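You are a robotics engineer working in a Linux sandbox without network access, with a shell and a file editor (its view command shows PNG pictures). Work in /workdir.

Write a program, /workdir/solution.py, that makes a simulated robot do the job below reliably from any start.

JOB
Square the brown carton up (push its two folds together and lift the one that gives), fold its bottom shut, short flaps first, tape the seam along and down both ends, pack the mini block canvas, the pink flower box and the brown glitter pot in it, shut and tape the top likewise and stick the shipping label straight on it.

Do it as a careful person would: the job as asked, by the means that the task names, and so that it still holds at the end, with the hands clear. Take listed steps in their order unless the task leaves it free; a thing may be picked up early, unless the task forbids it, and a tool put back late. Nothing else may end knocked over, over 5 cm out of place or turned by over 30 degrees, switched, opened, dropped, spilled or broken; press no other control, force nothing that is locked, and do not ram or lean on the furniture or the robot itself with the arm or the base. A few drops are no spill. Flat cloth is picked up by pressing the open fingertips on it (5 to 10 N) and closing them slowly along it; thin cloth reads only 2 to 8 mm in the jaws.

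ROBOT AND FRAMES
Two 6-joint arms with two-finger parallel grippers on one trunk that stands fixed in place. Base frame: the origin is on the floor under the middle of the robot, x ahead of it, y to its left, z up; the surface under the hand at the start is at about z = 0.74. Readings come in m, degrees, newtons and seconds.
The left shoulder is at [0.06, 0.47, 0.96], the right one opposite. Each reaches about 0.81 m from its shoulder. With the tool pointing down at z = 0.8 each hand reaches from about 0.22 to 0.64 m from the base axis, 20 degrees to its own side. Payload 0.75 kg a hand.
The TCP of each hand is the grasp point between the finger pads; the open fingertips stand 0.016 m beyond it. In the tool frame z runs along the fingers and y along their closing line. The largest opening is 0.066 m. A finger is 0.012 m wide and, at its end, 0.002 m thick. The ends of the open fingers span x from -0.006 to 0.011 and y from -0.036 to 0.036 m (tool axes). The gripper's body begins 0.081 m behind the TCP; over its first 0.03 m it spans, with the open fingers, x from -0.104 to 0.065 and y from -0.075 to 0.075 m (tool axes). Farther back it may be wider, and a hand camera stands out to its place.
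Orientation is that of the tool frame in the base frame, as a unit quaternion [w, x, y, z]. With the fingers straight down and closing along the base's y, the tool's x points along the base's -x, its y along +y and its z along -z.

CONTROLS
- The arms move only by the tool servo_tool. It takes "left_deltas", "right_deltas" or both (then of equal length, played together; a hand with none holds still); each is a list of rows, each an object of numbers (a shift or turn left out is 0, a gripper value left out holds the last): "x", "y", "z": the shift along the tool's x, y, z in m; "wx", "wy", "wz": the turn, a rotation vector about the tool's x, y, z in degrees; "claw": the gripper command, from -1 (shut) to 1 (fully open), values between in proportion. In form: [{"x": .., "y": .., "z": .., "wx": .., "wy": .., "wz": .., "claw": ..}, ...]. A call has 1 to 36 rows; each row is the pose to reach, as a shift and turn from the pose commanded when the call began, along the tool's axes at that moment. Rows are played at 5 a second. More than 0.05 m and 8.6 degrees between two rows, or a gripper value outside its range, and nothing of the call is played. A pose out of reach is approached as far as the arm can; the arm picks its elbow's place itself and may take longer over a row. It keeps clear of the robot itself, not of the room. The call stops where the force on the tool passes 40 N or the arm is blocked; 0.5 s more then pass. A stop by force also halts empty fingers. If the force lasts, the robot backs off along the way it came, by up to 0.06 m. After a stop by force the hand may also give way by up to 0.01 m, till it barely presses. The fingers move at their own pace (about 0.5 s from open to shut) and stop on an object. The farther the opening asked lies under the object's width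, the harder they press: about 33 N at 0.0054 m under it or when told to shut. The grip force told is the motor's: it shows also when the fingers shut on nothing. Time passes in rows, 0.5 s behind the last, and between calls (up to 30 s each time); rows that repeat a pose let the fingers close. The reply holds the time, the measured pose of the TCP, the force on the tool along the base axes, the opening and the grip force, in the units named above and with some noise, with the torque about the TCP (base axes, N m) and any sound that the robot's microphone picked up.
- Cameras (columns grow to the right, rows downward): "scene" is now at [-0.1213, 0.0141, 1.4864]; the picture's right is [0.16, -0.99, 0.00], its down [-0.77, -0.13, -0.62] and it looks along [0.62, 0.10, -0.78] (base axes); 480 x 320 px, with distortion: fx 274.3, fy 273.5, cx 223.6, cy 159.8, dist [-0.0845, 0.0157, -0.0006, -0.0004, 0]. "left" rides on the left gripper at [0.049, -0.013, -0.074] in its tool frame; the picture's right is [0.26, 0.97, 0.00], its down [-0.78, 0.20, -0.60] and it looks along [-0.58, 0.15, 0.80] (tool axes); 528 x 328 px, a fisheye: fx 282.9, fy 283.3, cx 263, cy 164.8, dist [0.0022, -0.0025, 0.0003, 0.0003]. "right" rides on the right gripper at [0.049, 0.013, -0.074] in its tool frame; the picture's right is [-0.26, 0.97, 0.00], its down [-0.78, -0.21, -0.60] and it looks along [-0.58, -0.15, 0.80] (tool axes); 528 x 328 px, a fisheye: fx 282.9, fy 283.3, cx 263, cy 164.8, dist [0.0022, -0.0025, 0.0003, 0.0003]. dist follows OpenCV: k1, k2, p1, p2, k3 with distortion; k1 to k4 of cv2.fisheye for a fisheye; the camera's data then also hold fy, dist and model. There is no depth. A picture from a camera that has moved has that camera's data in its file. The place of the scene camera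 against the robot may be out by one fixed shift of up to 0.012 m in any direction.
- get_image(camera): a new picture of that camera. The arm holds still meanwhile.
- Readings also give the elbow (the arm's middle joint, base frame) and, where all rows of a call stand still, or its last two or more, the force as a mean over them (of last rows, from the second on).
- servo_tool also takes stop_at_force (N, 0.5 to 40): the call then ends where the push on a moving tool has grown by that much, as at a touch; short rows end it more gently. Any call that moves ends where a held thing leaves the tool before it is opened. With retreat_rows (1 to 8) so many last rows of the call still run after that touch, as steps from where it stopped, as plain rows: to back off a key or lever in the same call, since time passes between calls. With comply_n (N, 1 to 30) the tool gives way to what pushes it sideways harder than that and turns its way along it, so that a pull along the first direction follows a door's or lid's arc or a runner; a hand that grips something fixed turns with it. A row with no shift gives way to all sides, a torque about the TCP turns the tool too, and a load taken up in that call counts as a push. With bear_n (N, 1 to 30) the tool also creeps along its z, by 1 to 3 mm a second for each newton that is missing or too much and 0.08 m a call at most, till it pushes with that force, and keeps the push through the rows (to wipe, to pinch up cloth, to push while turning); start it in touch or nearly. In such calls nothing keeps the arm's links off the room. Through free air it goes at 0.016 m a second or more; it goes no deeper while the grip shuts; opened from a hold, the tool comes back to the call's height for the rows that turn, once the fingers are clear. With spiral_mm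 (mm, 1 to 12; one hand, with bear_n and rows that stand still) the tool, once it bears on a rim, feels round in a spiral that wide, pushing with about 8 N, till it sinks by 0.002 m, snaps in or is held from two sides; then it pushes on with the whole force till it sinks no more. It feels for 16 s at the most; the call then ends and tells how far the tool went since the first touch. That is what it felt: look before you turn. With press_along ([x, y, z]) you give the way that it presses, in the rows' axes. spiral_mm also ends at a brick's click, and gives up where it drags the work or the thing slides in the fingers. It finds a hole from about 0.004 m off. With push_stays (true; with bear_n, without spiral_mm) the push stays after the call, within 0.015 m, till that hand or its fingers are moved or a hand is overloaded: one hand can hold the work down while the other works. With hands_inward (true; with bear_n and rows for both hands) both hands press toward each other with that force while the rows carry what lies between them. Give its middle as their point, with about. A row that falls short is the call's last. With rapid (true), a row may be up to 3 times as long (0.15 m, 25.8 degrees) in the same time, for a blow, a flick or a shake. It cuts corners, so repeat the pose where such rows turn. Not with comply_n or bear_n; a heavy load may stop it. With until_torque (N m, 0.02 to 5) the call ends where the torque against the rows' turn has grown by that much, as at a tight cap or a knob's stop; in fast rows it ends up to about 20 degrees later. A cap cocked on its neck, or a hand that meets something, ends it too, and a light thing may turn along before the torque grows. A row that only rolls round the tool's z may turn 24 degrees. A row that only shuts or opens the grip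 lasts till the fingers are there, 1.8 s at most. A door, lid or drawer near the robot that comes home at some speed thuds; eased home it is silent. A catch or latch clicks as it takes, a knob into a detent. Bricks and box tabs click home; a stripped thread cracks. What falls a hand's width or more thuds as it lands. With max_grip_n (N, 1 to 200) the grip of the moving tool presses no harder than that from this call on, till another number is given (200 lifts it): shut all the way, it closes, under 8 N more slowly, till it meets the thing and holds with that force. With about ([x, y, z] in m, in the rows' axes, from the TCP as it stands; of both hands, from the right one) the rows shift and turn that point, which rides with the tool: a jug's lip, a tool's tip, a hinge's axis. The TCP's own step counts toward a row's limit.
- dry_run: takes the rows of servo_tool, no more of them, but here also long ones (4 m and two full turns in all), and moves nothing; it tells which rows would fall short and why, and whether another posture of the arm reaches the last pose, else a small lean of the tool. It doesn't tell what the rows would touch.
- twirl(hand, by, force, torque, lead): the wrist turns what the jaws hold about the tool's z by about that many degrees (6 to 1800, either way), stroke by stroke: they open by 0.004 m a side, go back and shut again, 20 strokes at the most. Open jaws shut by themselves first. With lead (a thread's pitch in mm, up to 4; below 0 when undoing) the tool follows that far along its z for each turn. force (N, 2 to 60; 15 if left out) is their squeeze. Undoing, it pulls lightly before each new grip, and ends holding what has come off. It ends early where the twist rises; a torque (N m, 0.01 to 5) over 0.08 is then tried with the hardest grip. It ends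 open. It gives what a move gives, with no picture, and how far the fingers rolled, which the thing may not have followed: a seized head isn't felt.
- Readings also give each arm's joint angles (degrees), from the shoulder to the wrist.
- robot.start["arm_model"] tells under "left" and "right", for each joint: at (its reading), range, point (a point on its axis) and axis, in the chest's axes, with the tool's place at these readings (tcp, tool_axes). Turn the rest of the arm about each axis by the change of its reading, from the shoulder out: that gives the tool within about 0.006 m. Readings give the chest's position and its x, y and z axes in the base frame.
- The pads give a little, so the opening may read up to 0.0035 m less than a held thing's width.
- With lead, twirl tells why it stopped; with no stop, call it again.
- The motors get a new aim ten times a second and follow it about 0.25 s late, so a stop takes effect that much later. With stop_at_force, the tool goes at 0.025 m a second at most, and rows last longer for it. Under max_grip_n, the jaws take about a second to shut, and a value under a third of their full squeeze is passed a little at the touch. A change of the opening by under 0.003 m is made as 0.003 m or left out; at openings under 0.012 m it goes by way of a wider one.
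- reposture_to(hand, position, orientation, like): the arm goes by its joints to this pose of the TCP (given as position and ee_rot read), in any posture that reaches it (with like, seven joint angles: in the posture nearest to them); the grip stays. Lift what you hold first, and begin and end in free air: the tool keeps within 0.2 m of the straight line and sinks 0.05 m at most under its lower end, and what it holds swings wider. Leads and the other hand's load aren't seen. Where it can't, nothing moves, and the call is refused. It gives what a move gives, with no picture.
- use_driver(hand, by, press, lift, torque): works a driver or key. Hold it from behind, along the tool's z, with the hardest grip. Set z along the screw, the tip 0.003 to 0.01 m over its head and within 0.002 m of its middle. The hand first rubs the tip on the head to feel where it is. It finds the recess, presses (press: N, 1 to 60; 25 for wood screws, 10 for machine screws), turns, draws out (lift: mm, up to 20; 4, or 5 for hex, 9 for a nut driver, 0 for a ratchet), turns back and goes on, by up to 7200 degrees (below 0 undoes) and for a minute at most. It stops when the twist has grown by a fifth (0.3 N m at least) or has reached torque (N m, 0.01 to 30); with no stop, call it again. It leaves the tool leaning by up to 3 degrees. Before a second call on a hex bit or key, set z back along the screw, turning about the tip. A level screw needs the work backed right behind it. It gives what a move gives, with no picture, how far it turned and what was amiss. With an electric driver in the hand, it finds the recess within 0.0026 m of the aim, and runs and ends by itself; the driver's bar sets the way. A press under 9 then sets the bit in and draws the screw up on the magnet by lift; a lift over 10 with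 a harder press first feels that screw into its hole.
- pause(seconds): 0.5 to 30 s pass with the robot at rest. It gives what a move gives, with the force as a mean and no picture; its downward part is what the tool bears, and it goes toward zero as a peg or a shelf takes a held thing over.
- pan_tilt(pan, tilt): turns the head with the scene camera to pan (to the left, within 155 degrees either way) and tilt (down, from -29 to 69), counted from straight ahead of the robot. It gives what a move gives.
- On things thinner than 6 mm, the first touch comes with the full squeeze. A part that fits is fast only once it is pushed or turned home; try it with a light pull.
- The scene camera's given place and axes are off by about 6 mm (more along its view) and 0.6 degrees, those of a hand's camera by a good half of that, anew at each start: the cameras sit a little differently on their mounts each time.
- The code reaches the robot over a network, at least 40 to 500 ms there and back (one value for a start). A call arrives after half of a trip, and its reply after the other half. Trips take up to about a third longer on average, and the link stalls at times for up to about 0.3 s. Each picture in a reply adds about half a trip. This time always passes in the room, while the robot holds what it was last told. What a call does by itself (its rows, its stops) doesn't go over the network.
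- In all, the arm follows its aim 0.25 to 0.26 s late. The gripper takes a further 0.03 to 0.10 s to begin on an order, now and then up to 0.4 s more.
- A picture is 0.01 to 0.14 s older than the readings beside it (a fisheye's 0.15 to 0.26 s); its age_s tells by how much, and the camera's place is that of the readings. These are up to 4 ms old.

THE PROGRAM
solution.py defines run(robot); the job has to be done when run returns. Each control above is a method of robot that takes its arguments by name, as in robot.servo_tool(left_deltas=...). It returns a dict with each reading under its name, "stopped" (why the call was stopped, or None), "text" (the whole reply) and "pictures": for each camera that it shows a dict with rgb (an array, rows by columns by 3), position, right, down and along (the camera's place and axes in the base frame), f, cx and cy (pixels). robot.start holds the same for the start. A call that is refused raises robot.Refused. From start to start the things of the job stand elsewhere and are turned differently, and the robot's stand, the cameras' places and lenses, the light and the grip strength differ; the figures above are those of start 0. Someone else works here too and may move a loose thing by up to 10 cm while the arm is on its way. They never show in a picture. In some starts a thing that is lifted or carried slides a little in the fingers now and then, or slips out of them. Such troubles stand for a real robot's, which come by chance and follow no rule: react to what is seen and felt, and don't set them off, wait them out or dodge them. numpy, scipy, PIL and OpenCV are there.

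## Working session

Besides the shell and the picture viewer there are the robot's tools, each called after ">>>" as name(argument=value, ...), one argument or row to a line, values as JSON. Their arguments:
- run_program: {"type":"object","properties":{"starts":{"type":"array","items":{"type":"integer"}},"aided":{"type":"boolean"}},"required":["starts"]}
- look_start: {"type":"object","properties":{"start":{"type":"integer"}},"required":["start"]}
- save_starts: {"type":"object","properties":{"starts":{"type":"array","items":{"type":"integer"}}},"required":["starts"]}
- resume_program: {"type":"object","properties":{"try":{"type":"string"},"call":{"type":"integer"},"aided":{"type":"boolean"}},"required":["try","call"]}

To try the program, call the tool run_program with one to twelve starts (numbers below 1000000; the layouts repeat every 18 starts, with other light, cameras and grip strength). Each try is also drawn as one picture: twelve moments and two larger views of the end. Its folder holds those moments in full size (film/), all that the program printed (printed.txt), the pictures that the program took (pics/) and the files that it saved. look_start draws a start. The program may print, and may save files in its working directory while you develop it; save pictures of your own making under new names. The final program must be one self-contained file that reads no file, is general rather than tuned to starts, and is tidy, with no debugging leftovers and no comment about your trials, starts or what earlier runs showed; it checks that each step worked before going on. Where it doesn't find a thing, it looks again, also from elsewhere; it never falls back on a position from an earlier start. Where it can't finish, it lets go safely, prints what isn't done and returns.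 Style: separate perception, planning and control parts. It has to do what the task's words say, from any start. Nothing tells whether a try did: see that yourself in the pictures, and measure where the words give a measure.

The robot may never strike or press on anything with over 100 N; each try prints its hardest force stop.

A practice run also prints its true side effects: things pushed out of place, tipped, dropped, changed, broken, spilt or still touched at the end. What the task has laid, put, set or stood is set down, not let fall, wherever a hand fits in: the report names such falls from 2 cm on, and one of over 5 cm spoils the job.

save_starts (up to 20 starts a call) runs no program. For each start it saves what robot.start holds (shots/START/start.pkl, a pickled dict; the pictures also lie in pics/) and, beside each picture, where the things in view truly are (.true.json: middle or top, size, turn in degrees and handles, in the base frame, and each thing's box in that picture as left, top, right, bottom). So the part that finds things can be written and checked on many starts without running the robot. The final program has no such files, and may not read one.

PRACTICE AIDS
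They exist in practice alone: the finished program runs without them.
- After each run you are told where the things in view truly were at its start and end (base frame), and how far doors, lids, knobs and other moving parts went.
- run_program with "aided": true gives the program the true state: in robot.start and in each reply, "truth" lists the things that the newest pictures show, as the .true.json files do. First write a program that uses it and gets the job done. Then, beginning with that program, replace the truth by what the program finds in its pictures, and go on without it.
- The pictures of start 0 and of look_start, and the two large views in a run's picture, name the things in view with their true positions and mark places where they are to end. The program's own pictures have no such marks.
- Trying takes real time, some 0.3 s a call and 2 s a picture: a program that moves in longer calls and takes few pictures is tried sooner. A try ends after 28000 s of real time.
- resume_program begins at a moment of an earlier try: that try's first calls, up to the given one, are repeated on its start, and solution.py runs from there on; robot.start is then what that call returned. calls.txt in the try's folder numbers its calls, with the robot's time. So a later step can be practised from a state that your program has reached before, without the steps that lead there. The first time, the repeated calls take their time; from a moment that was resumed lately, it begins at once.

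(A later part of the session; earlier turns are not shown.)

```bash
cd /workdir; ls; ls src dev exp old old/src1; wc -l src/*.py dev/*.py exp/*.py | tail -80
```

```text
__pycache__
an1.py
an2.py
an3.py
an4.py
an5.py
an6.py
build.sh
calib_design.py
data.py
dev
exp
fe.py
fitc.py
fitj.py
lay.py
mk.sh
mont.py
old
pics
r3.py
r4.py
r5.py
r6.py
reach.py
reach2.py
runs
shots
show.sh
sim.py
solution.py
src
start0
t.sh
t_cal.py
t_cal2.py
t_cal3.py
t_fing.py
tools.py
tt.py
v
dev:
collect.py
dbg.py

exp:
box.py
dbg.py
e1.py
e10.py
e11.py
e12.py
e13.py
e14.py
e15.py
e16.py
e17.py
e18.py
e19.py
e2.py
e20.py
e21.py
e22.py
e23.py
e24.py
e25.py
e26.py
e27.py
e28.py
e29.py
e3.py
e30.py
e31.py
e32.py
e33.py
e34.py
e35.py
e4.py
e5.py
e6.py
e7.py
e8.py
e9.py
gun.py
pack.py
tape.py

old:
src1

old/src1:
base.py
bot.py

src:
base.py
bot.py
route.py
sight.py
things.py
   256 src/base.py
   167 src/bot.py
   145 src/route.py
   223 src/sight.py
   140 src/things.py
    32 dev/collect.py
    30 dev/dbg.py
   142 exp/box.py
    81 exp/dbg.py
    22 exp/e1.py
     8 exp/e10.py
    19 exp/e11.py
     5 exp/e12.py
    25 exp/e13.py
    17 exp/e14.py
    19 exp/e15.py
    15 exp/e16.py
    17 exp/e17.py
    15 exp/e18.py
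    10 exp/e19.py
    15 exp/e2.py
    16 exp/e20.py
    36 exp/e21.py
    32 exp/e22.py
    24 exp/e23.py
    30 exp/e24.py
    39 exp/e25.py
    51 exp/e26.py
    47 exp/e27.py
    47 exp/e28.py
    51 exp/e29.py
    25 exp/e3.py
     5 exp/e30.py
    12 exp/e31.py
     9 exp/e32.py
     8 exp/e33.py
    16 exp/e34.py
    15 exp/e35.py
    24 exp/e4.py
    13 exp/e5.py
    20 exp/e6.py
    22 exp/e7.py
     9 exp/e8.py
    20 exp/e9.py
    47 exp/gun.py
    34 exp/pack.py
    39 exp/tape.py
  2094 total
```

```bash
cd /workdir; cat src/base.py src/things.py
```

```text
"""Erects a carton, tapes its bottom, packs three things, tapes its top and labels it."""
import copy
import itertools
import math
from collections import namedtuple

import cv2
import numpy as np
from scipy.optimize import least_squares
from scipy.spatial.distance import cdist
from scipy.spatial.transform import Rotation

# ======================================================================================
# Geometry
# ======================================================================================

HANDS = ("left", "right")
OTHER = {"left": "right", "right": "left"}
SIDE = {"left": 1.0, "right": -1.0}
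X, Y, Z = np.eye(3)
ZERO = np.zeros(3)
TABLE = 0.74
OPEN = 0.066

# A hand's place and axes, the gap between its fingers (None: as it is) and the force that it exerts.
Pose = namedtuple("Pose", "p R gap push", defaults=(None, ZERO))


class Trouble(Exception):
    """A step that cannot be done, or that did not work."""


def vec(*values):
    return np.array(values, float)


def unit(v):
    v = np.asarray(v, float)
    return v / (np.linalg.norm(v, axis=-1, keepdims=True) + 1e-12)


def sin(deg):
    return math.sin(math.radians(deg))


def cos(deg):
    return math.cos(math.radians(deg))


def wrap(deg, period=360.0):
    return (deg + period / 2) % period - period / 2


def heading(deg):
    return vec(cos(deg), sin(deg), 0)


def bearing(v):
    return math.degrees(math.atan2(v[1], v[0]))


def at_height(p, z):
    return vec(p[0], p[1], z)


def apart(p, q):
    """The distance between two points as seen from above."""
    return math.hypot(p[0] - q[0], p[1] - q[1])


def from_rotvec(w):
    return cv2.Rodrigues(np.asarray(w, float))[0]


def rotvec(R):
    return Rotation.from_matrix(R).as_rotvec()


def rot(axis, deg):
    return from_rotvec(axis * (math.radians(deg) / math.sqrt(axis @ axis)))


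def angle_between(A, B):
    return math.degrees(math.acos(np.clip(((A * B).sum() - 1) / 2, -1, 1)))


def tool(yaw, lean=0.0, roll=0.0):
    """Fingers leaning from straight down towards the heading yaw, rolled about themselves."""
    return rot(Z, yaw) @ rot(Y, -lean) @ np.diag([-1.0, 1.0, -1.0]) @ rot(Z, roll)


def tip_at(p, R, tip, gap=None, push=ZERO):
    """The pose that brings a point of the hand (tool axes) to p."""
    return Pose(p - R @ vec(*tip), R, gap, push)


def shifted(pose, by):
    return pose._replace(p=pose.p + by, push=ZERO)


def pieces(a, b, step, turn):
    """Into how many steps the way between two poses has to be split."""
    return max(1, math.ceil(max(np.linalg.norm(b[0] - a[0]) / step, angle_between(a[1], b[1]) / turn) - 0.01))


def between(a, b, t):
    return a[0] + (b[0] - a[0]) * t, a[1] @ from_rotvec(rotvec(a[1].T @ b[1]) * t)


class Block(namedtuple("Block", "centre axes half")):
    """A box: its middle, its axes as columns and half of its size along them."""

    @classmethod
    def spanning(cls, low, high):
        low, high = vec(*low), vec(*high)
        return cls((low + high) / 2, np.eye(3), (high - low) / 2)

    def placed(self, p, R):
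        return Block(p + R @ self.centre, R @ self.axes, self.half)

    def points(self, spacing=1.0):
        """Points all over its surface; its corners alone if the spacing is wide."""
        grid = np.array(list(itertools.product(*(np.linspace(-1, 1, math.ceil(2 * h / spacing) + 1) for h in self.half))))
        return self.centre + grid[np.abs(grid).max(1) == 1] * self.half @ self.axes.T

    def distance(self, points):
        d = np.abs((points - self.centre) @ self.axes) - self.half
        return np.linalg.norm(np.maximum(d, 0), axis=-1) + np.minimum(d.max(-1), 0)


class Arm:
    """Kinematics of one arm; its joints are waist, shoulder, elbow, forearm roll, wrist bend and wrist roll."""
    UPPER, FORE, HAND = vec(0.05955, 0, 0.3), 0.3, 0.1998
    LOW = vec(-175, -104, 2, -175, -105, -175)
    HIGH = vec(175, 70, 178, 175, 126, 175)
    TOOL = np.array([[0, 0, 1.0], [0, 1, 0], [-1, 0, 0]])

    def __init__(self, hand):
        self.side = SIDE[hand]
        self.shoulder = vec(0.06, 0.47 * self.side, 0.96)
        self.offset = np.zeros(6)  # true joint angles less their readings
        self.mount = np.zeros(6)  # shift and turn of the hand camera on its mount

    def chain(self, q):
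        """The tool's place and axes, and a point and an axis for each joint."""
        s = self.side
        R0 = rot(Z, -s * q[0])
        R1 = R0 @ rot(Y, q[1])
        elbow = self.shoulder + R1 @ self.UPPER
        R2 = R1 @ rot(Y, q[2] - 90)
        wrist = elbow + R2[:, 0] * self.FORE
        R3 = R2 @ rot(X, -s * q[3])
        R4 = R3 @ rot(Y, q[4])
        R5 = R4 @ rot(X, -s * q[5])
        axes = [-s * Z, R0[:, 1], R0[:, 1], -s * R2[:, 0], R3[:, 1], -s * R4[:, 0]]
        points = [self.shoulder, self.shoulder, elbow, wrist, wrist, wrist]
        return wrist + R5[:, 0] * self.HAND, R5 @ self.TOOL, np.array(points), np.array(axes)

    def fk(self, q):
        return self.chain(q)[:2]

    def ik(self, p, R, near=None):
        """Joint angles for a pose; beyond its reach the elbow comes out as overstretched."""
        s = self.side
        w = p - R[:, 2] * self.HAND - self.shoulder
        r, d, a = math.hypot(w[0], w[1]), np.linalg.norm(w), np.linalg.norm(self.UPPER)
        crank = math.degrees(math.atan2(self.UPPER[0], self.UPPER[2]))
        c1 = (a * a + d * d - self.FORE ** 2) / (2 * a * d)
        c2 = (d * d - a * a - self.FORE ** 2) / (2 * a * self.FORE)
        q0 = -s * bearing(w)
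        q1 = math.degrees(math.atan2(r, w[2]) - math.acos(min(c1, 1))) - crank
        q2 = math.degrees(math.acos(np.clip(c2, -1, 1))) + crank - 200 * max(0.0, c2 - 1)
        M = (rot(Z, -s * q0) @ rot(Y, q1 + q2 - 90)).T @ R @ self.TOOL.T
        bend = math.degrees(math.acos(np.clip(M[0, 0], -1, 1)))
        q3, q5 = -s * bearing((-M[2, 0], M[1, 0])), -s * bearing((M[0, 2], M[0, 1]))
        q = vec(q0, q1, q2, wrap(q3), bend, wrap(q5))
        options = [q, self.flipped(q)]
        if near is None:
            return min(options, key=lambda o: abs(o[3]))
        for o in options:
            o[[3, 5]] = near[[3, 5]] + wrap(o[[3, 5]] - near[[3, 5]])
        return min(options, key=lambda o: np.abs(o - near).sum())

    @staticmethod
    def flipped(q):
        """The other posture of the wrist for the same pose."""
        return vec(*q[:3], wrap(q[3] + 180), -q[4], wrap(q[5] + 180))

    def margin(self, q):
        """By how many degrees true joint angles stay inside their ranges and short of a stretched elbow."""
        read = q - self.offset
        return min((read - self.LOW).min(), (self.HIGH - read).min(), q[2] - 20)

    def weight(self, q):
        """The torque of the arm's own weight on each joint."""
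        p, _, points, axes = self.chain(q)
        links = [(0.8, points[1] + points[2], 2), (0.7, points[2] + points[3], 4), (0.9, points[3] + p, 5)]
        return sum((np.cross(ends / 2 - points, -9.81 * mass * Z) * axes).sum(1) * (np.arange(6) < n)
                   for mass, ends, n in links)


class View:
    """One picture with its lens and place; from a hand camera also with the arm's joint readings."""

    def __init__(self, picture, joints=None):
        self.rgb = np.asarray(picture["rgb"])
        self.joints = joints
        self.p = vec(*picture["position"])
        u, _, vt = np.linalg.svd(np.column_stack([picture["right"], picture["down"], picture["along"]]))
        self.R = u @ vt
        self.f = vec(picture["f"], picture.get("fy", picture["f"]))
        self.c = vec(picture["cx"], picture["cy"])
        self.dist = vec(*picture.get("dist", np.zeros(5)))
        self.fisheye = picture.get("model") == "fisheye"

    def placed(self, p, R):
        view = copy.copy(self)
        view.p, view.R = p, R
        return view

    def moved(self, x):
        """The same picture with the camera shifted by x[:3] and turned by x[3:] (base axes)."""
        return self.placed(self.p + x[:3], from_rotvec(x[3:]) @ self.R)

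    def on_arm(self, arm, offset, mount):
        """The same picture from an arm whose joints and camera mount are off by so much."""
        (p0, R0), (p, R) = arm.fk(self.joints), arm.fk(self.joints + offset)
        return self.placed(p + R @ (R0.T @ (self.p - p0) + mount[:3]), R @ from_rotvec(mount[3:]) @ R0.T @ self.R)

    def project(self, points):
        points = np.asarray(points, float)
        c = (points.reshape(-1, 3) - self.p) @ self.R
        k = self.dist
        if self.fisheye:
            r = np.hypot(c[:, 0], c[:, 1]) + 1e-12
            t = np.arctan2(r, c[:, 2])
            t2 = np.minimum(t * t, 2.5)
            xy = c[:, :2] * (t * (1 + t2 * (k[0] + t2 * (k[1] + t2 * (k[2] + t2 * k[3])))) / r)[:, None]
        else:
            x, y = (c[:, :2] / np.maximum(c[:, 2:], 1e-3)).T
            r2 = np.minimum(x * x + y * y, 2.5)
            g = 1 + r2 * (k[0] + r2 * (k[1] + r2 * k[4]))
            xy = np.column_stack([x * g + 2 * k[2] * x * y + k[3] * (r2 + 2 * x * x),
                                  y * g + k[2] * (r2 + 2 * y * y) + 2 * k[3] * x * y])
        return (xy * self.f + self.c).reshape(points.shape[:-1] + (2,))

    def rays(self, uv):
        uv = np.asarray(uv, float)
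        K = np.array([[self.f[0], 0, self.c[0]], [0, self.f[1], self.c[1]], [0, 0, 1]])
        undo = cv2.fisheye.undistortPoints if self.fisheye else cv2.undistortPoints
        xy = undo(uv.reshape(-1, 1, 2), K, self.dist).reshape(-1, 2)
        return unit(np.column_stack([xy, np.ones(len(xy))]) @ self.R.T).reshape(uv.shape[:-1] + (3,))

    def on_level(self, uv, z):
        d = self.rays(uv)
        return self.p + d * ((z - self.p[2]) / d[..., 2])[..., None]
# ======================================================================================
# The things of the job
# ======================================================================================

LENGTH, WIDTH, HEIGHT, FLAP, BOARD = 0.22, 0.16, 0.111, 0.08, 0.0035
END = LENGTH / 2 + BOARD  # from the carton's middle to the outside of an end wall
FLANK = WIDTH / 2 + BOARD
LID = HEIGHT / 2 + BOARD  # ... to the outside of its shut flaps
LEGS = HEIGHT / 2 + FLAP  # ... to the edge of its open long flaps
SHORT_HINGE, LONG_HINGE = HEIGHT / 2 - BOARD, HEIGHT / 2
CORNERS = np.array(list(itertools.product((-1.0, 1.0), repeat=3)))


def corners(block):
    return block.centre + CORNERS * block.half @ block.axes.T


def disc(centre, radius, count=20):
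    turns = np.linspace(0, 2 * np.pi, count, endpoint=False)
    return centre + radius * np.column_stack([np.cos(turns), np.sin(turns), 0 * turns])


def cylinder(x, y, radius, low, high):
    return np.vstack([disc(vec(x, y, low), radius), disc(vec(x, y, high), radius)])


class Placed(namedtuple("Placed", "p yaw")):
    """Where a thing stands and how it is turned."""

    @property
    def R(self):
        return rot(Z, self.yaw)

    def at(self, points):
        return self.p + np.asarray(points, float) @ self.R.T

    def nudged(self, x):
        return Placed(self.p + vec(x[0], x[1], 0), self.yaw + x[2])


class Carton(namedtuple("Carton", "centre axes angle flaps")):
    """The carton as a tube with flaps.

    Its axes point to the left end wall, to the back wall and to the top. The angle is that between
    the front wall and the left one: nearly 0 when it is flat. Flaps maps (end, kind) to the degrees
    that a pair is folded in, with end 1 for the top and -1 for the bottom.
    """

    @classmethod
    def resting(cls, p, yaw, up, angle=90.0, flaps=None):
        """On the table, with the back wall up (up: "back" or "front") or an end up ("top" or "bottom")."""
        flaps = flaps or {(end, kind): 0.0 for end in (1, -1) for kind in ("short", "long")}
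        a = heading(yaw)
        n = {"back": Z, "front": -Z, "top": np.cross(Z, a), "bottom": np.cross(a, Z)}[up]
        down = {"top": -1, "bottom": 1}.get(up)
        rise = WIDTH / 2 * sin(angle) + BOARD if down is None else LID if flaps[down, "long"] > 45 else LEGS
        return cls(at_height(p, TABLE + rise), np.column_stack([a, n, np.cross(a, n)]), angle, flaps)

    @property
    def along(self):
        return self.axes[:, 0]

    @property
    def yaw(self):
        return bearing(self.along)

    @property
    def up(self):
        """Which of its sides is up."""
        n, u = self.axes[2, 1:]
        return ("back" if n > 0 else "front") if abs(n) > abs(u) else ("top" if u > 0 else "bottom")

    @property
    def upper(self):
        return 1 if self.up == "top" else -1

    def folded(self, kind, degrees):
        return self._replace(flaps={**self.flaps, (self.upper, kind): degrees})

    def nudged(self, x):
        """Shifted by x[:2], turned by x[2] and with its angle changed by x[3], if that is given."""
        return Carton.resting(self.centre + vec(x[0], x[1], 0), self.yaw + x[2], self.up,
                              self.angle + (x[3] if len(x) > 3 else 0), self.flaps)

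    def at(self, s, n, z):
        """A point of the standing carton: along its seam, across it away from the robot, and above its middle."""
        return self.centre + self.along * s + np.cross(self.along, Z) * n + Z * z

    def walls(self):
        """For each wall: its kind, its middle, its direction, its outward normal and its length."""
        a, n, _ = self.axes.T
        slant, out = n * sin(self.angle) - a * cos(self.angle), a * sin(self.angle) + n * cos(self.angle)
        for s in (1, -1):
            yield "long", self.centre + slant * s * WIDTH / 2 + n * s * BOARD / 2, a, n * s, LENGTH
            yield "short", self.centre + a * s * LENGTH / 2 + out * s * BOARD / 2, slant, out * s, WIDTH

    def panels(self):
        u, blocks = self.axes[:, 2], []
        for kind, middle, way, out, length in self.walls():
            hinge = LONG_HINGE if kind == "long" else SHORT_HINGE
            blocks.append(Block(middle, np.column_stack([way, out, u]), vec(length / 2 + BOARD / 2, BOARD / 2, hinge)))
            for end in (1, -1):
                fold = self.flaps[end, kind]
                reach, face = u * end * cos(fold) - out * sin(fold), out * cos(fold) + u * end * sin(fold)
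                blocks.append(Block(middle + u * end * hinge + reach * FLAP / 2, np.column_stack([way, face, reach]),
                                    vec(length / 2 - 0.003, BOARD / 2, FLAP / 2)))
        return blocks

    def solids(self):
        return [corners(block) for block in self.panels()]

    def bounds(self):
        local = (np.vstack(self.solids()) - self.centre) @ self.axes
        return Block.spanning(local.min(0), local.max(0)).placed(self.centre, self.axes)


class Flat(Placed):
    """The flat carton, by the middle of its outline on the table; its x axis points to the left fold."""
    FOLD, CREASE, HIGH, LOW = (LENGTH + WIDTH) / 2, (LENGTH - WIDTH) / 2, 0.0126, 0.0068

    def nudged(self, x):
        return Flat(*super().nudged(x))

    def solids(self):
        def sheet(near, far, half, heights):
            return self.at([(x, y, z) for x, top in zip((near, far), heights) for y in (-half, half) for z in (top - BOARD, top)])
        return [sheet(-self.FOLD, self.CREASE, LEGS, (self.HIGH, self.HIGH)),
                sheet(self.CREASE, self.FOLD, LEGS - BOARD, (self.HIGH, self.LOW)),
                sheet(-self.CREASE, self.FOLD, LEGS, (BOARD, BOARD))]

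    def creases(self):
        """The ends of the lines that show on its upper side."""
        lines = [((self.CREASE, -0.13, self.HIGH - 0.0005), (self.CREASE, 0.13, self.HIGH - 0.0005))]
        for s in (1, -1):
            lines.append(((-self.FOLD, s * LONG_HINGE, self.HIGH), (self.CREASE, s * LONG_HINGE, self.HIGH)))
            lines.append(((self.CREASE, s * SHORT_HINGE, self.HIGH), (self.FOLD, s * SHORT_HINGE, self.LOW)))
        return self.at(lines)

    def bounds(self):
        return Block.spanning((-self.FOLD, -LEGS, 0), (self.FOLD, LEGS, self.HIGH)).placed(self.p, self.R)
```

```bash
cd /workdir; cat src/sight.py src/route.py
```

```text
# ======================================================================================
# Perception
# ======================================================================================

def ramp(values, low, high):
    return np.clip((values - low) / (high - low), 0, 1)


def sample(image, uv, outside=None):
    border = dict(borderMode=cv2.BORDER_REPLICATE) if outside is None else dict(borderValue=outside)
    return cv2.remap(image, uv[..., 0].astype(np.float32), uv[..., 1].astype(np.float32), cv2.INTER_LINEAR, **border)


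def level_grid(centre, half, cell):
    """Points of a level square; rows run along x and columns along y."""
    steps = np.arange(-round(half / cell), round(half / cell) + 1) * cell
    return centre + steps[:, None, None] * X + steps[None, :, None] * Y


def table_colour(views):
    """The colour that a camera gives to the grey table, scaled to a green of 1."""
    ground = level_grid(vec(0.48, -0.17, TABLE), 0.36, 0.005)[36:-36]
    logs = np.log(np.vstack([sample(v.rgb, v.project(ground), 0).reshape(-1, 3) for v in views]) + 1.0)
    logs = logs[(logs.min(1) > math.log(60)) & (logs.max(1) < math.log(235))]
    logs -= logs[:, 1:2]
    warmth = logs[:, 0] - logs[:, 2]
    counts, edges = np.histogram(warmth, 40, (-0.8, 1.2))
    counts = np.convolve(counts, [1, 2, 1], "same")
    peaks = [k for k in range(1, 39) if counts[k] >= max(counts[k - 1], counts[k + 1], 0.3 * counts.max())]
    return np.exp(np.median(logs[np.abs(warmth - edges[peaks[0]] - 0.025) < 0.1], axis=0))


class Shot:
    """A picture freed of its colour cast, and how far each pixel looks like one thing or another."""

    def __init__(self, view, cast):
        self.view = view
        self.rgb = cv2.GaussianBlur(view.rgb.astype(np.float32), (0, 0), 0.6) / cast.astype(np.float32)
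        logs = np.log(self.rgb + 6)
        self.light = logs.mean(2)
        self.warmth = logs[..., 0] - logs[..., 2]
        self.redness = logs[..., 0] - logs[..., 1]
        black = (self.rgb.max(2) < 78) & (np.abs(self.warmth) < 0.38) & (np.abs(self.redness) < 0.22)
        size = 9 if view.fisheye else 3
        black = cv2.morphologyEx(black.astype(np.uint8), cv2.MORPH_OPEN, np.ones((size, size), np.uint8))
        self.known = 1 - cv2.dilate(black, np.ones((3, 3), np.uint8)).astype(np.float32)

    def card(self):
        return ramp(self.warmth, 0.25, 0.5)

    def unmasked(self):
        """The same shot with its black parts, mostly the robot's own, taken as seen."""
        shot = copy.copy(self)
        shot.known = np.ones_like(self.known)
        return shot


def hulls(view, solids):
    """For each convex solid the indices, among all their vertices, of its outline as the camera sees it."""
    c = (np.vstack(solids) - view.p) @ view.R
    flat = (c[:, :2] / np.maximum(c[:, 2:], 0.01)).astype(np.float32)
    starts = np.cumsum([0] + [len(solid) for solid in solids])
    return [a + cv2.convexHull(flat[a:b], returnPoints=False)[:, 0] for a, b in zip(starts, starts[1:])], flat


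def outline(view, solids):
    """Samples of the joint outline of convex solids, as weights of their vertices; and the same a little farther on."""
    rings, flat = hulls(view, solids)
    first, second = np.concatenate(rings), np.concatenate([np.roll(ring, -1) for ring in rings])
    uv = view.project(np.vstack(solids))
    counts = np.clip(np.round(np.linalg.norm(uv[second] - uv[first], axis=1) / (8 if view.fisheye else 3)), 0, 60).astype(int)
    counts[(counts == 0) & (np.arange(len(counts)) % 2 == 0)] = 1
    edge = np.repeat(np.arange(len(counts)), counts)
    t = np.concatenate([(np.arange(n) + 0.5) / n for n in counts if n])
    mix = np.eye(len(flat))[first[edge]] * (1 - t[:, None]) + np.eye(len(flat))[second[edge]] * t[:, None]
    step = (np.eye(len(flat))[second[edge]] - np.eye(len(flat))[first[edge]]) * 0.01
    c = (mix @ np.vstack(solids) - view.p) @ view.R
    beyond = c[:, :2] / np.maximum(c[:, 2:], 0.01) + unit(flat[second] - flat[first])[edge][:, ::-1] * (1, -1) * 3 / view.f[0]
    free = c[:, 2] > 0.03
    for ring in rings:
        side, to = flat[np.roll(ring, -1)] - flat[ring], beyond[:, None] - flat[ring]
        free &= (side[:, 0] * to[..., 1] - side[:, 1] * to[..., 0]).min(1) < 0
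    return mix[free], (mix + step)[free]


def profiles(view, points, ahead, reach):
    """Pixels of points on an edge, the edge's outward normals, and offsets along these with their pixels."""
    uv = view.project(points)
    normal = unit(view.project(ahead) - uv)[:, ::-1] * (1, -1)
    offsets = np.arange(-reach - 3, reach + 3.01, 0.5)
    return uv, normal, offsets, uv[:, None] + normal[:, None] * offsets[:, None]


def peak_of(scores, offsets):
    """Where each row of scores is highest, between its samples."""
    k = np.clip(scores.argmax(1), 1, scores.shape[1] - 2)
    a, b, c = (scores[np.arange(len(k)), k + d] for d in (-1, 0, 1))
    return offsets[k] + np.clip((c - a) / (4 * np.maximum(2 * b - a - c, 1e-6)), -0.5, 0.5)


def along_edge(image, grid, normal):
    tangent = normal[:, None, ::-1] * (-1, 1)
    return sum(sample(image, grid + tangent * k) for k in (-1.5, 0, 1.5)) / 3


def watch_outline(shot, likeness, model, place=None):
    """An observer of the outline of the solids model(x), as seen from the view place(x)."""
    place = place or (lambda x: shot.view)

    def observe(x, reach):
        view, solids = place(x), model(x)
        mix, ahead = outline(view, solids)
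        if not len(mix):
            return lambda x: np.zeros(0)
        uv, normal, offsets, grid = profiles(view, mix @ np.vstack(solids), ahead @ np.vstack(solids), reach)
        box = np.ones((1, 6), np.float32) / 6
        like = cv2.filter2D(along_edge(likeness, grid, normal), -1, box, anchor=(0, 0))
        clear = cv2.erode(sample(shot.known, grid, 0), np.ones((1, 11), np.uint8))[:, 6:-6] > 0.5
        score = (like[:, :-12] - like[:, 7:-5]) * clear * (1 - 0.4 * (offsets[6:-6] / reach) ** 2)
        rough = offsets[6:-6][score.argmax(1)]
        colours = along_edge(shot.rgb, grid, normal)
        change = np.linalg.norm(colours[:, 2:] - colours[:, :-2], axis=2)
        found = peak_of(change * ramp(np.abs(offsets[1:-1] - rough[:, None]), 3.0, 1.5), offsets[1:-1])
        ok = score.max(1) > 0.3
        target, normal, mix = (uv + normal * found[:, None])[ok], normal[ok], mix[ok]
        return lambda x: ((place(x).project(mix @ np.vstack(model(x))) - target) * normal).sum(1)
    return observe


def watch_creases(shot, model, place):
    """An observer of the thin dark lines model(x) on card."""
    t = np.linspace(0.05, 0.95, 18)[:, None, None]

    def points(x, more=0.0):
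        lines = model(x)
        return (lines[:, 0] + (lines[:, 1] - lines[:, 0]) * (t + more)).reshape(-1, 3)

    def observe(x, reach):
        uv, normal, offsets, grid = profiles(place(x), points(x), points(x, 0.01), reach + 1)
        light, card = along_edge(shot.light, grid, normal), sample(shot.card() * shot.known, grid, 0)
        even = (np.minimum(card[:, 16:], card[:, :-16]) > 0.8) & (np.abs(light[:, 16:] - light[:, :-16]) < 0.12)
        score = ((light[:, 16:] + light[:, :-16]) / 2 - light[:, 8:-8]) * even
        ok = (score.max(1) > 0.03) & (reach < 20)
        target = uv + normal * peak_of(score, offsets[8:-8])[:, None]
        return lambda x: ((place(x).project(points(x)) - target) * normal).sum(1)[ok]
    return observe


def adjust(observers, spread, reaches):
    """The parameters, about zero with this spread, that suit the observers best; and the errors left, in pixels."""
    spread = np.asarray(spread, float)
    x = np.zeros(len(spread))
    for reach in reaches:
        measures = [observe(x, reach) for observe in observers]

        def errors(x):
            return np.concatenate([measure(x) for measure in measures])

        r = errors(x)
        J = np.column_stack([(errors(x + dx) - r) / 1e-3 for dx in np.diag(spread) * 1e-3])
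        step, scale = np.zeros(len(x)), max(0.6, reach / 5)
        for _ in range(8):
            w = 1 / (scale ** 2 + (r + J @ step) ** 2) / 8
            step = -np.linalg.solve(J.T @ (J * w[:, None]) + np.eye(len(x)), J.T @ (w * r) + x / spread)
        x = x + step * spread
    return x, np.abs(errors(x))


def search(shot, likeness, thing, span, turns, z, cell=0.004, ring=0.016):
    """The thing, shifted by up to span and turned by one of turns, where it fits best; and how well, at most 1."""
    view, best = shot.view, (thing, -1.0)
    centre = at_height(np.vstack(thing.solids()).mean(0), z)

    def cast(solid):
        return view.p + (solid - view.p) * ((z - view.p[2]) / (solid[:, 2:] - view.p[2]))

    shadows = [[cast(solid) - centre for solid in thing.nudged((0, 0, turn)).solids()] for turn in turns]
    n = math.ceil((max(np.abs(solid).max() for solids in shadows for solid in solids) + ring) / cell)
    m = round(span / cell)
    signed = sample((2 * likeness - 1) * shot.known, view.project(level_grid(centre, (n + m) * cell, cell)), 0)
    for turn, solids in zip(turns, shadows):
        mask = np.zeros((2 * n + 1, 2 * n + 1), np.uint8)
        for solid in solids:
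            cv2.fillConvexPoly(mask, cv2.convexHull(np.round((solid[:, 1::-1] / cell + n) * 16).astype(np.int32)), 1, shift=4)
        kernel = cv2.getStructuringElement(cv2.MORPH_ELLIPSE, (2 * round(ring / cell) + 1,) * 2)
        around = cv2.dilate(mask, kernel) - mask
        template = (0.6 * mask / mask.sum() - 0.4 * around / around.sum()).astype(np.float32)
        _, score, _, (j, i) = cv2.minMaxLoc(cv2.matchTemplate(signed.astype(np.float32), template, cv2.TM_CCORR))
        if score > best[1]:
            best = thing.nudged(((i - m) * cell, (j - m) * cell, turn)), score
    return best


def find_flat(shot, guess=None):
    """The flat carton, or None."""
    turns = np.arange(-60, 61, 4)
    flat, score = search(shot, shot.card(), guess or Flat(vec(0.44, -0.18, TABLE), 90), 0.24, turns, TABLE + 0.01)
    x, _ = adjust([watch_outline(shot, shot.card(), lambda x: flat.nudged(x).solids())], (0.02, 0.02, 5), (5, 3, 2))
    return flat.nudged(x) if score > 0.4 else None


def calibrate(arms, flat, scene, shots):
    """Finds how the arms' joints and the cameras are off, from pictures of the flat carton.

    Sets the arms' offsets and mounts, and returns the error of the scene camera and how many pixels the fit is off.
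    """
    def watch(shot, place):
        return [watch_outline(shot, shot.card(), lambda x: flat.nudged(x).solids(), place),
                watch_creases(shot, lambda x: flat.nudged(x).creases(), place)]

    def on_arm(shot, hand, k):
        return lambda x: shot.view.on_arm(arms[hand], x[k:k + 6], x[k + 6:k + 12])

    observers = watch(scene, lambda x: scene.view.moved(x[3:9]))
    spread = [0.02, 0.02, 2] + [0.008] * 3 + [0.012] * 3
    for hand in HANDS:
        for shot in shots[hand]:
            observers += watch(shot, on_arm(shot, hand, len(spread)))
        spread += [1.5, 1.5, 1.5, 4, 4, 4] + [0.003] * 3 + [0.006] * 3
    x, errors = adjust(observers, spread, (45, 36, 28, 20, 14, 9, 6, 4, 3, 3))
    for k, hand in zip((9, 21), HANDS):
        arms[hand].offset, arms[hand].mount = x[k:k + 6], x[k + 6:k + 12]
    return x[3:9], errors, flat.nudged(x)
# ======================================================================================
# Planning: reach, clearance and routes
# ======================================================================================

PALM = np.vstack([Block.spanning(low, high).points(0.026) for low, high in (
    ((-0.023, -0.075, -0.10), (0.023, 0.075, -0.075)),  # rail
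    ((0.038, -0.025, -0.095), (0.063, 0.025, -0.072)),  # camera
    ((-0.12, -0.026, -0.14), (-0.065, 0.026, -0.095)),  # bracket
    ((-0.04, -0.026, -0.2), (0.02, 0.026, -0.125)))])  # body
FINGER = np.array([(0.0065, 0.001, 0.015), (-0.003, 0.001, 0.015), (0.002, 0.008, 0.0), (0.002, 0.014, -0.018),
                   (0.014, 0.004, -0.018), (-0.015, 0.004, -0.018), (0, 0.023, -0.04), (0.03, 0.01, -0.055),
                   (-0.031, 0.01, -0.058), (0, 0.038, -0.057)])
HOME = {"left": Pose(vec(0.30, 0.30, 1.0), tool(-25, 20)), "right": Pose(vec(0.32, -0.50, 1.02), tool(0, 20))}

# The joint angles along a way, how far they stay inside their ranges (degrees) and how far the arm stays off things (m).
Track = namedtuple("Track", "joints margin clearance")


def worth(track):
    """1 for a way with room to spare; below 0 for one that is out of reach or runs into something."""
    return min(1.0, (track.margin - 2) / 10, track.clearance / 0.012)


def looking(hand, eye, target, roll=0.0):
    """The pose in which the hand's camera is at eye and has the target just beyond the fingertips."""
    d = unit(target - eye)
    sight = unit(vec(-0.42, 0.14 * SIDE[hand], 0.9))
    R = tool(bearing(d), math.degrees(math.acos(-d[2])), roll) @ rot(np.cross(sight, Z), math.degrees(math.acos(sight[2])))
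    return tip_at(eye, R, (0.049, -0.013 * SIDE[hand], -0.074), OPEN)


def joint_line(start, end, count=41):
    """A line between two postures on which the forearm rolls only while the wrist is bent."""
    t = np.linspace(0, 1, count)
    line = start + (end - start) * t[:, None]
    if np.abs(line[:, 4]).max() < 20 and abs(end[3] - start[3]) > 10:
        line[:, 4] += np.copysign(25, line[count // 2, 4]) * np.sin(np.pi * t)
    rolled = np.cumsum(np.clip(np.abs(line[:, 4]) - 6, 0.01, 20) * (t > 0))
    lag = (rolled / rolled[-1] - t) * (end[3] - start[3])
    line[:, 3] += lag
    line[:, 5] = np.clip(line[:, 5] - lag, -172, 172)
    line[[0, -1]] = start, end
    return line


class Planner:
    """Knows what stands where, and judges ways for the hands by their reach and their clearance."""

    def __init__(self, arms):
        self.arms = arms
        self.load = {hand: np.zeros((0, 3)) for hand in HANDS}
        self.things = {"table": [Block.spanning((0, -2, 0), (2, 2, TABLE))],
                       "platform": [Block.spanning((-1, -2, 0), (0.2, 2, 0.83))]}

    def blocks(self, ignore=()):
        return [block for name, blocks in self.things.items() if name not in ignore for block in blocks]

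    def room(self, points, ignore=()):
        return min(block.distance(points).min() for block in self.blocks(ignore))

    def body(self, hand, q, gap):
        """Points of the hand, its load and the forearm, and how thick they are there."""
        p, R, joints, _ = self.arms[hand].chain(q)
        finger = FINGER + Y * gap / 2
        points = p + np.vstack([PALM, finger, finger * (1, -1, 1), self.load[hand]]) @ R.T
        forearm = np.linspace(joints[3], joints[2], 8)
        return np.vstack([points, forearm]), np.r_[np.zeros(len(points)), np.full(8, 0.035)]

    def clearance(self, hand, line, gaps, ignore=(), other=None):
        """How near the arm comes to things, and to the other arm if its body is given, along a line of postures."""
        bodies = [self.body(hand, q, gap) for q, gap in zip(line, np.broadcast_to(gaps, len(line)))]
        points, thick = np.vstack([b[0] for b in bodies]), np.concatenate([b[1] for b in bodies])
        least = min((block.distance(points) - thick).min() for block in self.blocks(ignore))
        if other is not None:
            least = min(least, (cdist(points, other[0]) - thick[:, None] - other[1]).min() - 0.012)
        return least

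    def track(self, hand, poses, now=None, ignore=None):
        """The better posture for passing through the poses; things are minded, but for the ignored, if any are named."""
        arm, tracks = self.arms[hand], []
        gap, places, gaps = OPEN, [], []
        for a, b in zip(poses[:1] + poses, poses):
            gap, n = gap if b.gap is None else b.gap, pieces(a, b, 0.02, 5)
            places += [between(a, b, (k + 1) / n) for k in range(n)]
            gaps += [gap] * n
        first = arm.ik(*places[0])
        for q in (first, arm.flipped(first)):
            line, margin = [], 1e3
            for place in places:
                last, q = q, arm.ik(*place, q)
                margin = min(margin, arm.margin(q), 45 - np.abs(q - last).max())
                line.append(q)
            tracks.append(Track(line, margin, 1.0))
        best = max(tracks, key=lambda t: min(t.margin, 12) - 0.03 * abs(t.joints[0][3])
                   - (0 if now is None else 0.01 * np.abs(t.joints[0] - now).max()))
        if ignore is None or best.margin < 0:
            return best
        return best._replace(clearance=self.clearance(hand, best.joints, gaps, ignore))

    def best(self, options, ignore=()):
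        """Of (cost, ways by hand, anything else) the option that is worth most: its worth, its ways and the rest."""
        chosen, top = None, -np.inf
        for cost, ways, *rest in sorted(options, key=lambda option: option[0]):
            if 1 - cost <= top:
                break
            value = 1.0
            for hand, poses in ways.items():
                value = min(value, worth(self.track(hand, poses, ignore=ignore)))
                if value - cost <= top:
                    break
            if value - cost > top:
                chosen, top = (value, ways, *rest), value - cost
        return chosen

    def route(self, hand, start, end, gap, other):
        """Postures to pass on the way between two others, so as to keep off things and off the other arm."""
        arm = self.arms[hand]

        def beside(q):
            p, R = arm.fk(q)
            near = [arm.ik(p + by, R, q) for by in (Z * 0.07, Z * 0.04 - R[:, 2] * 0.08, Z * 0.15, Z * 0.12 - R[:, 2] * 0.12)]
            return [[]] + [[v] for v in near if arm.margin(v) > 3 and np.abs(v - q).max() < 70]

        def leg(a, b):
            key = a.tobytes() + b.tobytes()
            if key not in known:
                known[key] = self.clearance(hand, joint_line(a, b, 21), gap, other=other)
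            return known[key]

        known, chosen, top = {}, None, -np.inf
        home = arm.ik(*HOME[hand][:2])
        high = arm.ik(HOME[hand].p + Z * 0.12, HOME[hand].R)
        wanted = min(0.025, self.clearance(hand, [start, end], gap, other=other) - 0.002)
        for middle, first, last in itertools.product(([], [home], [high]), beside(start), beside(end)):
            stops = [start] + first + middle + last + [end]
            least = np.inf
            for a, b in zip(stops, stops[1:]):
                least = min(least, leg(a, b))
                if least <= top:
                    break
            if least > top:
                chosen, top = stops[1:], least
            if top >= wanted:
                break
        return chosen
```

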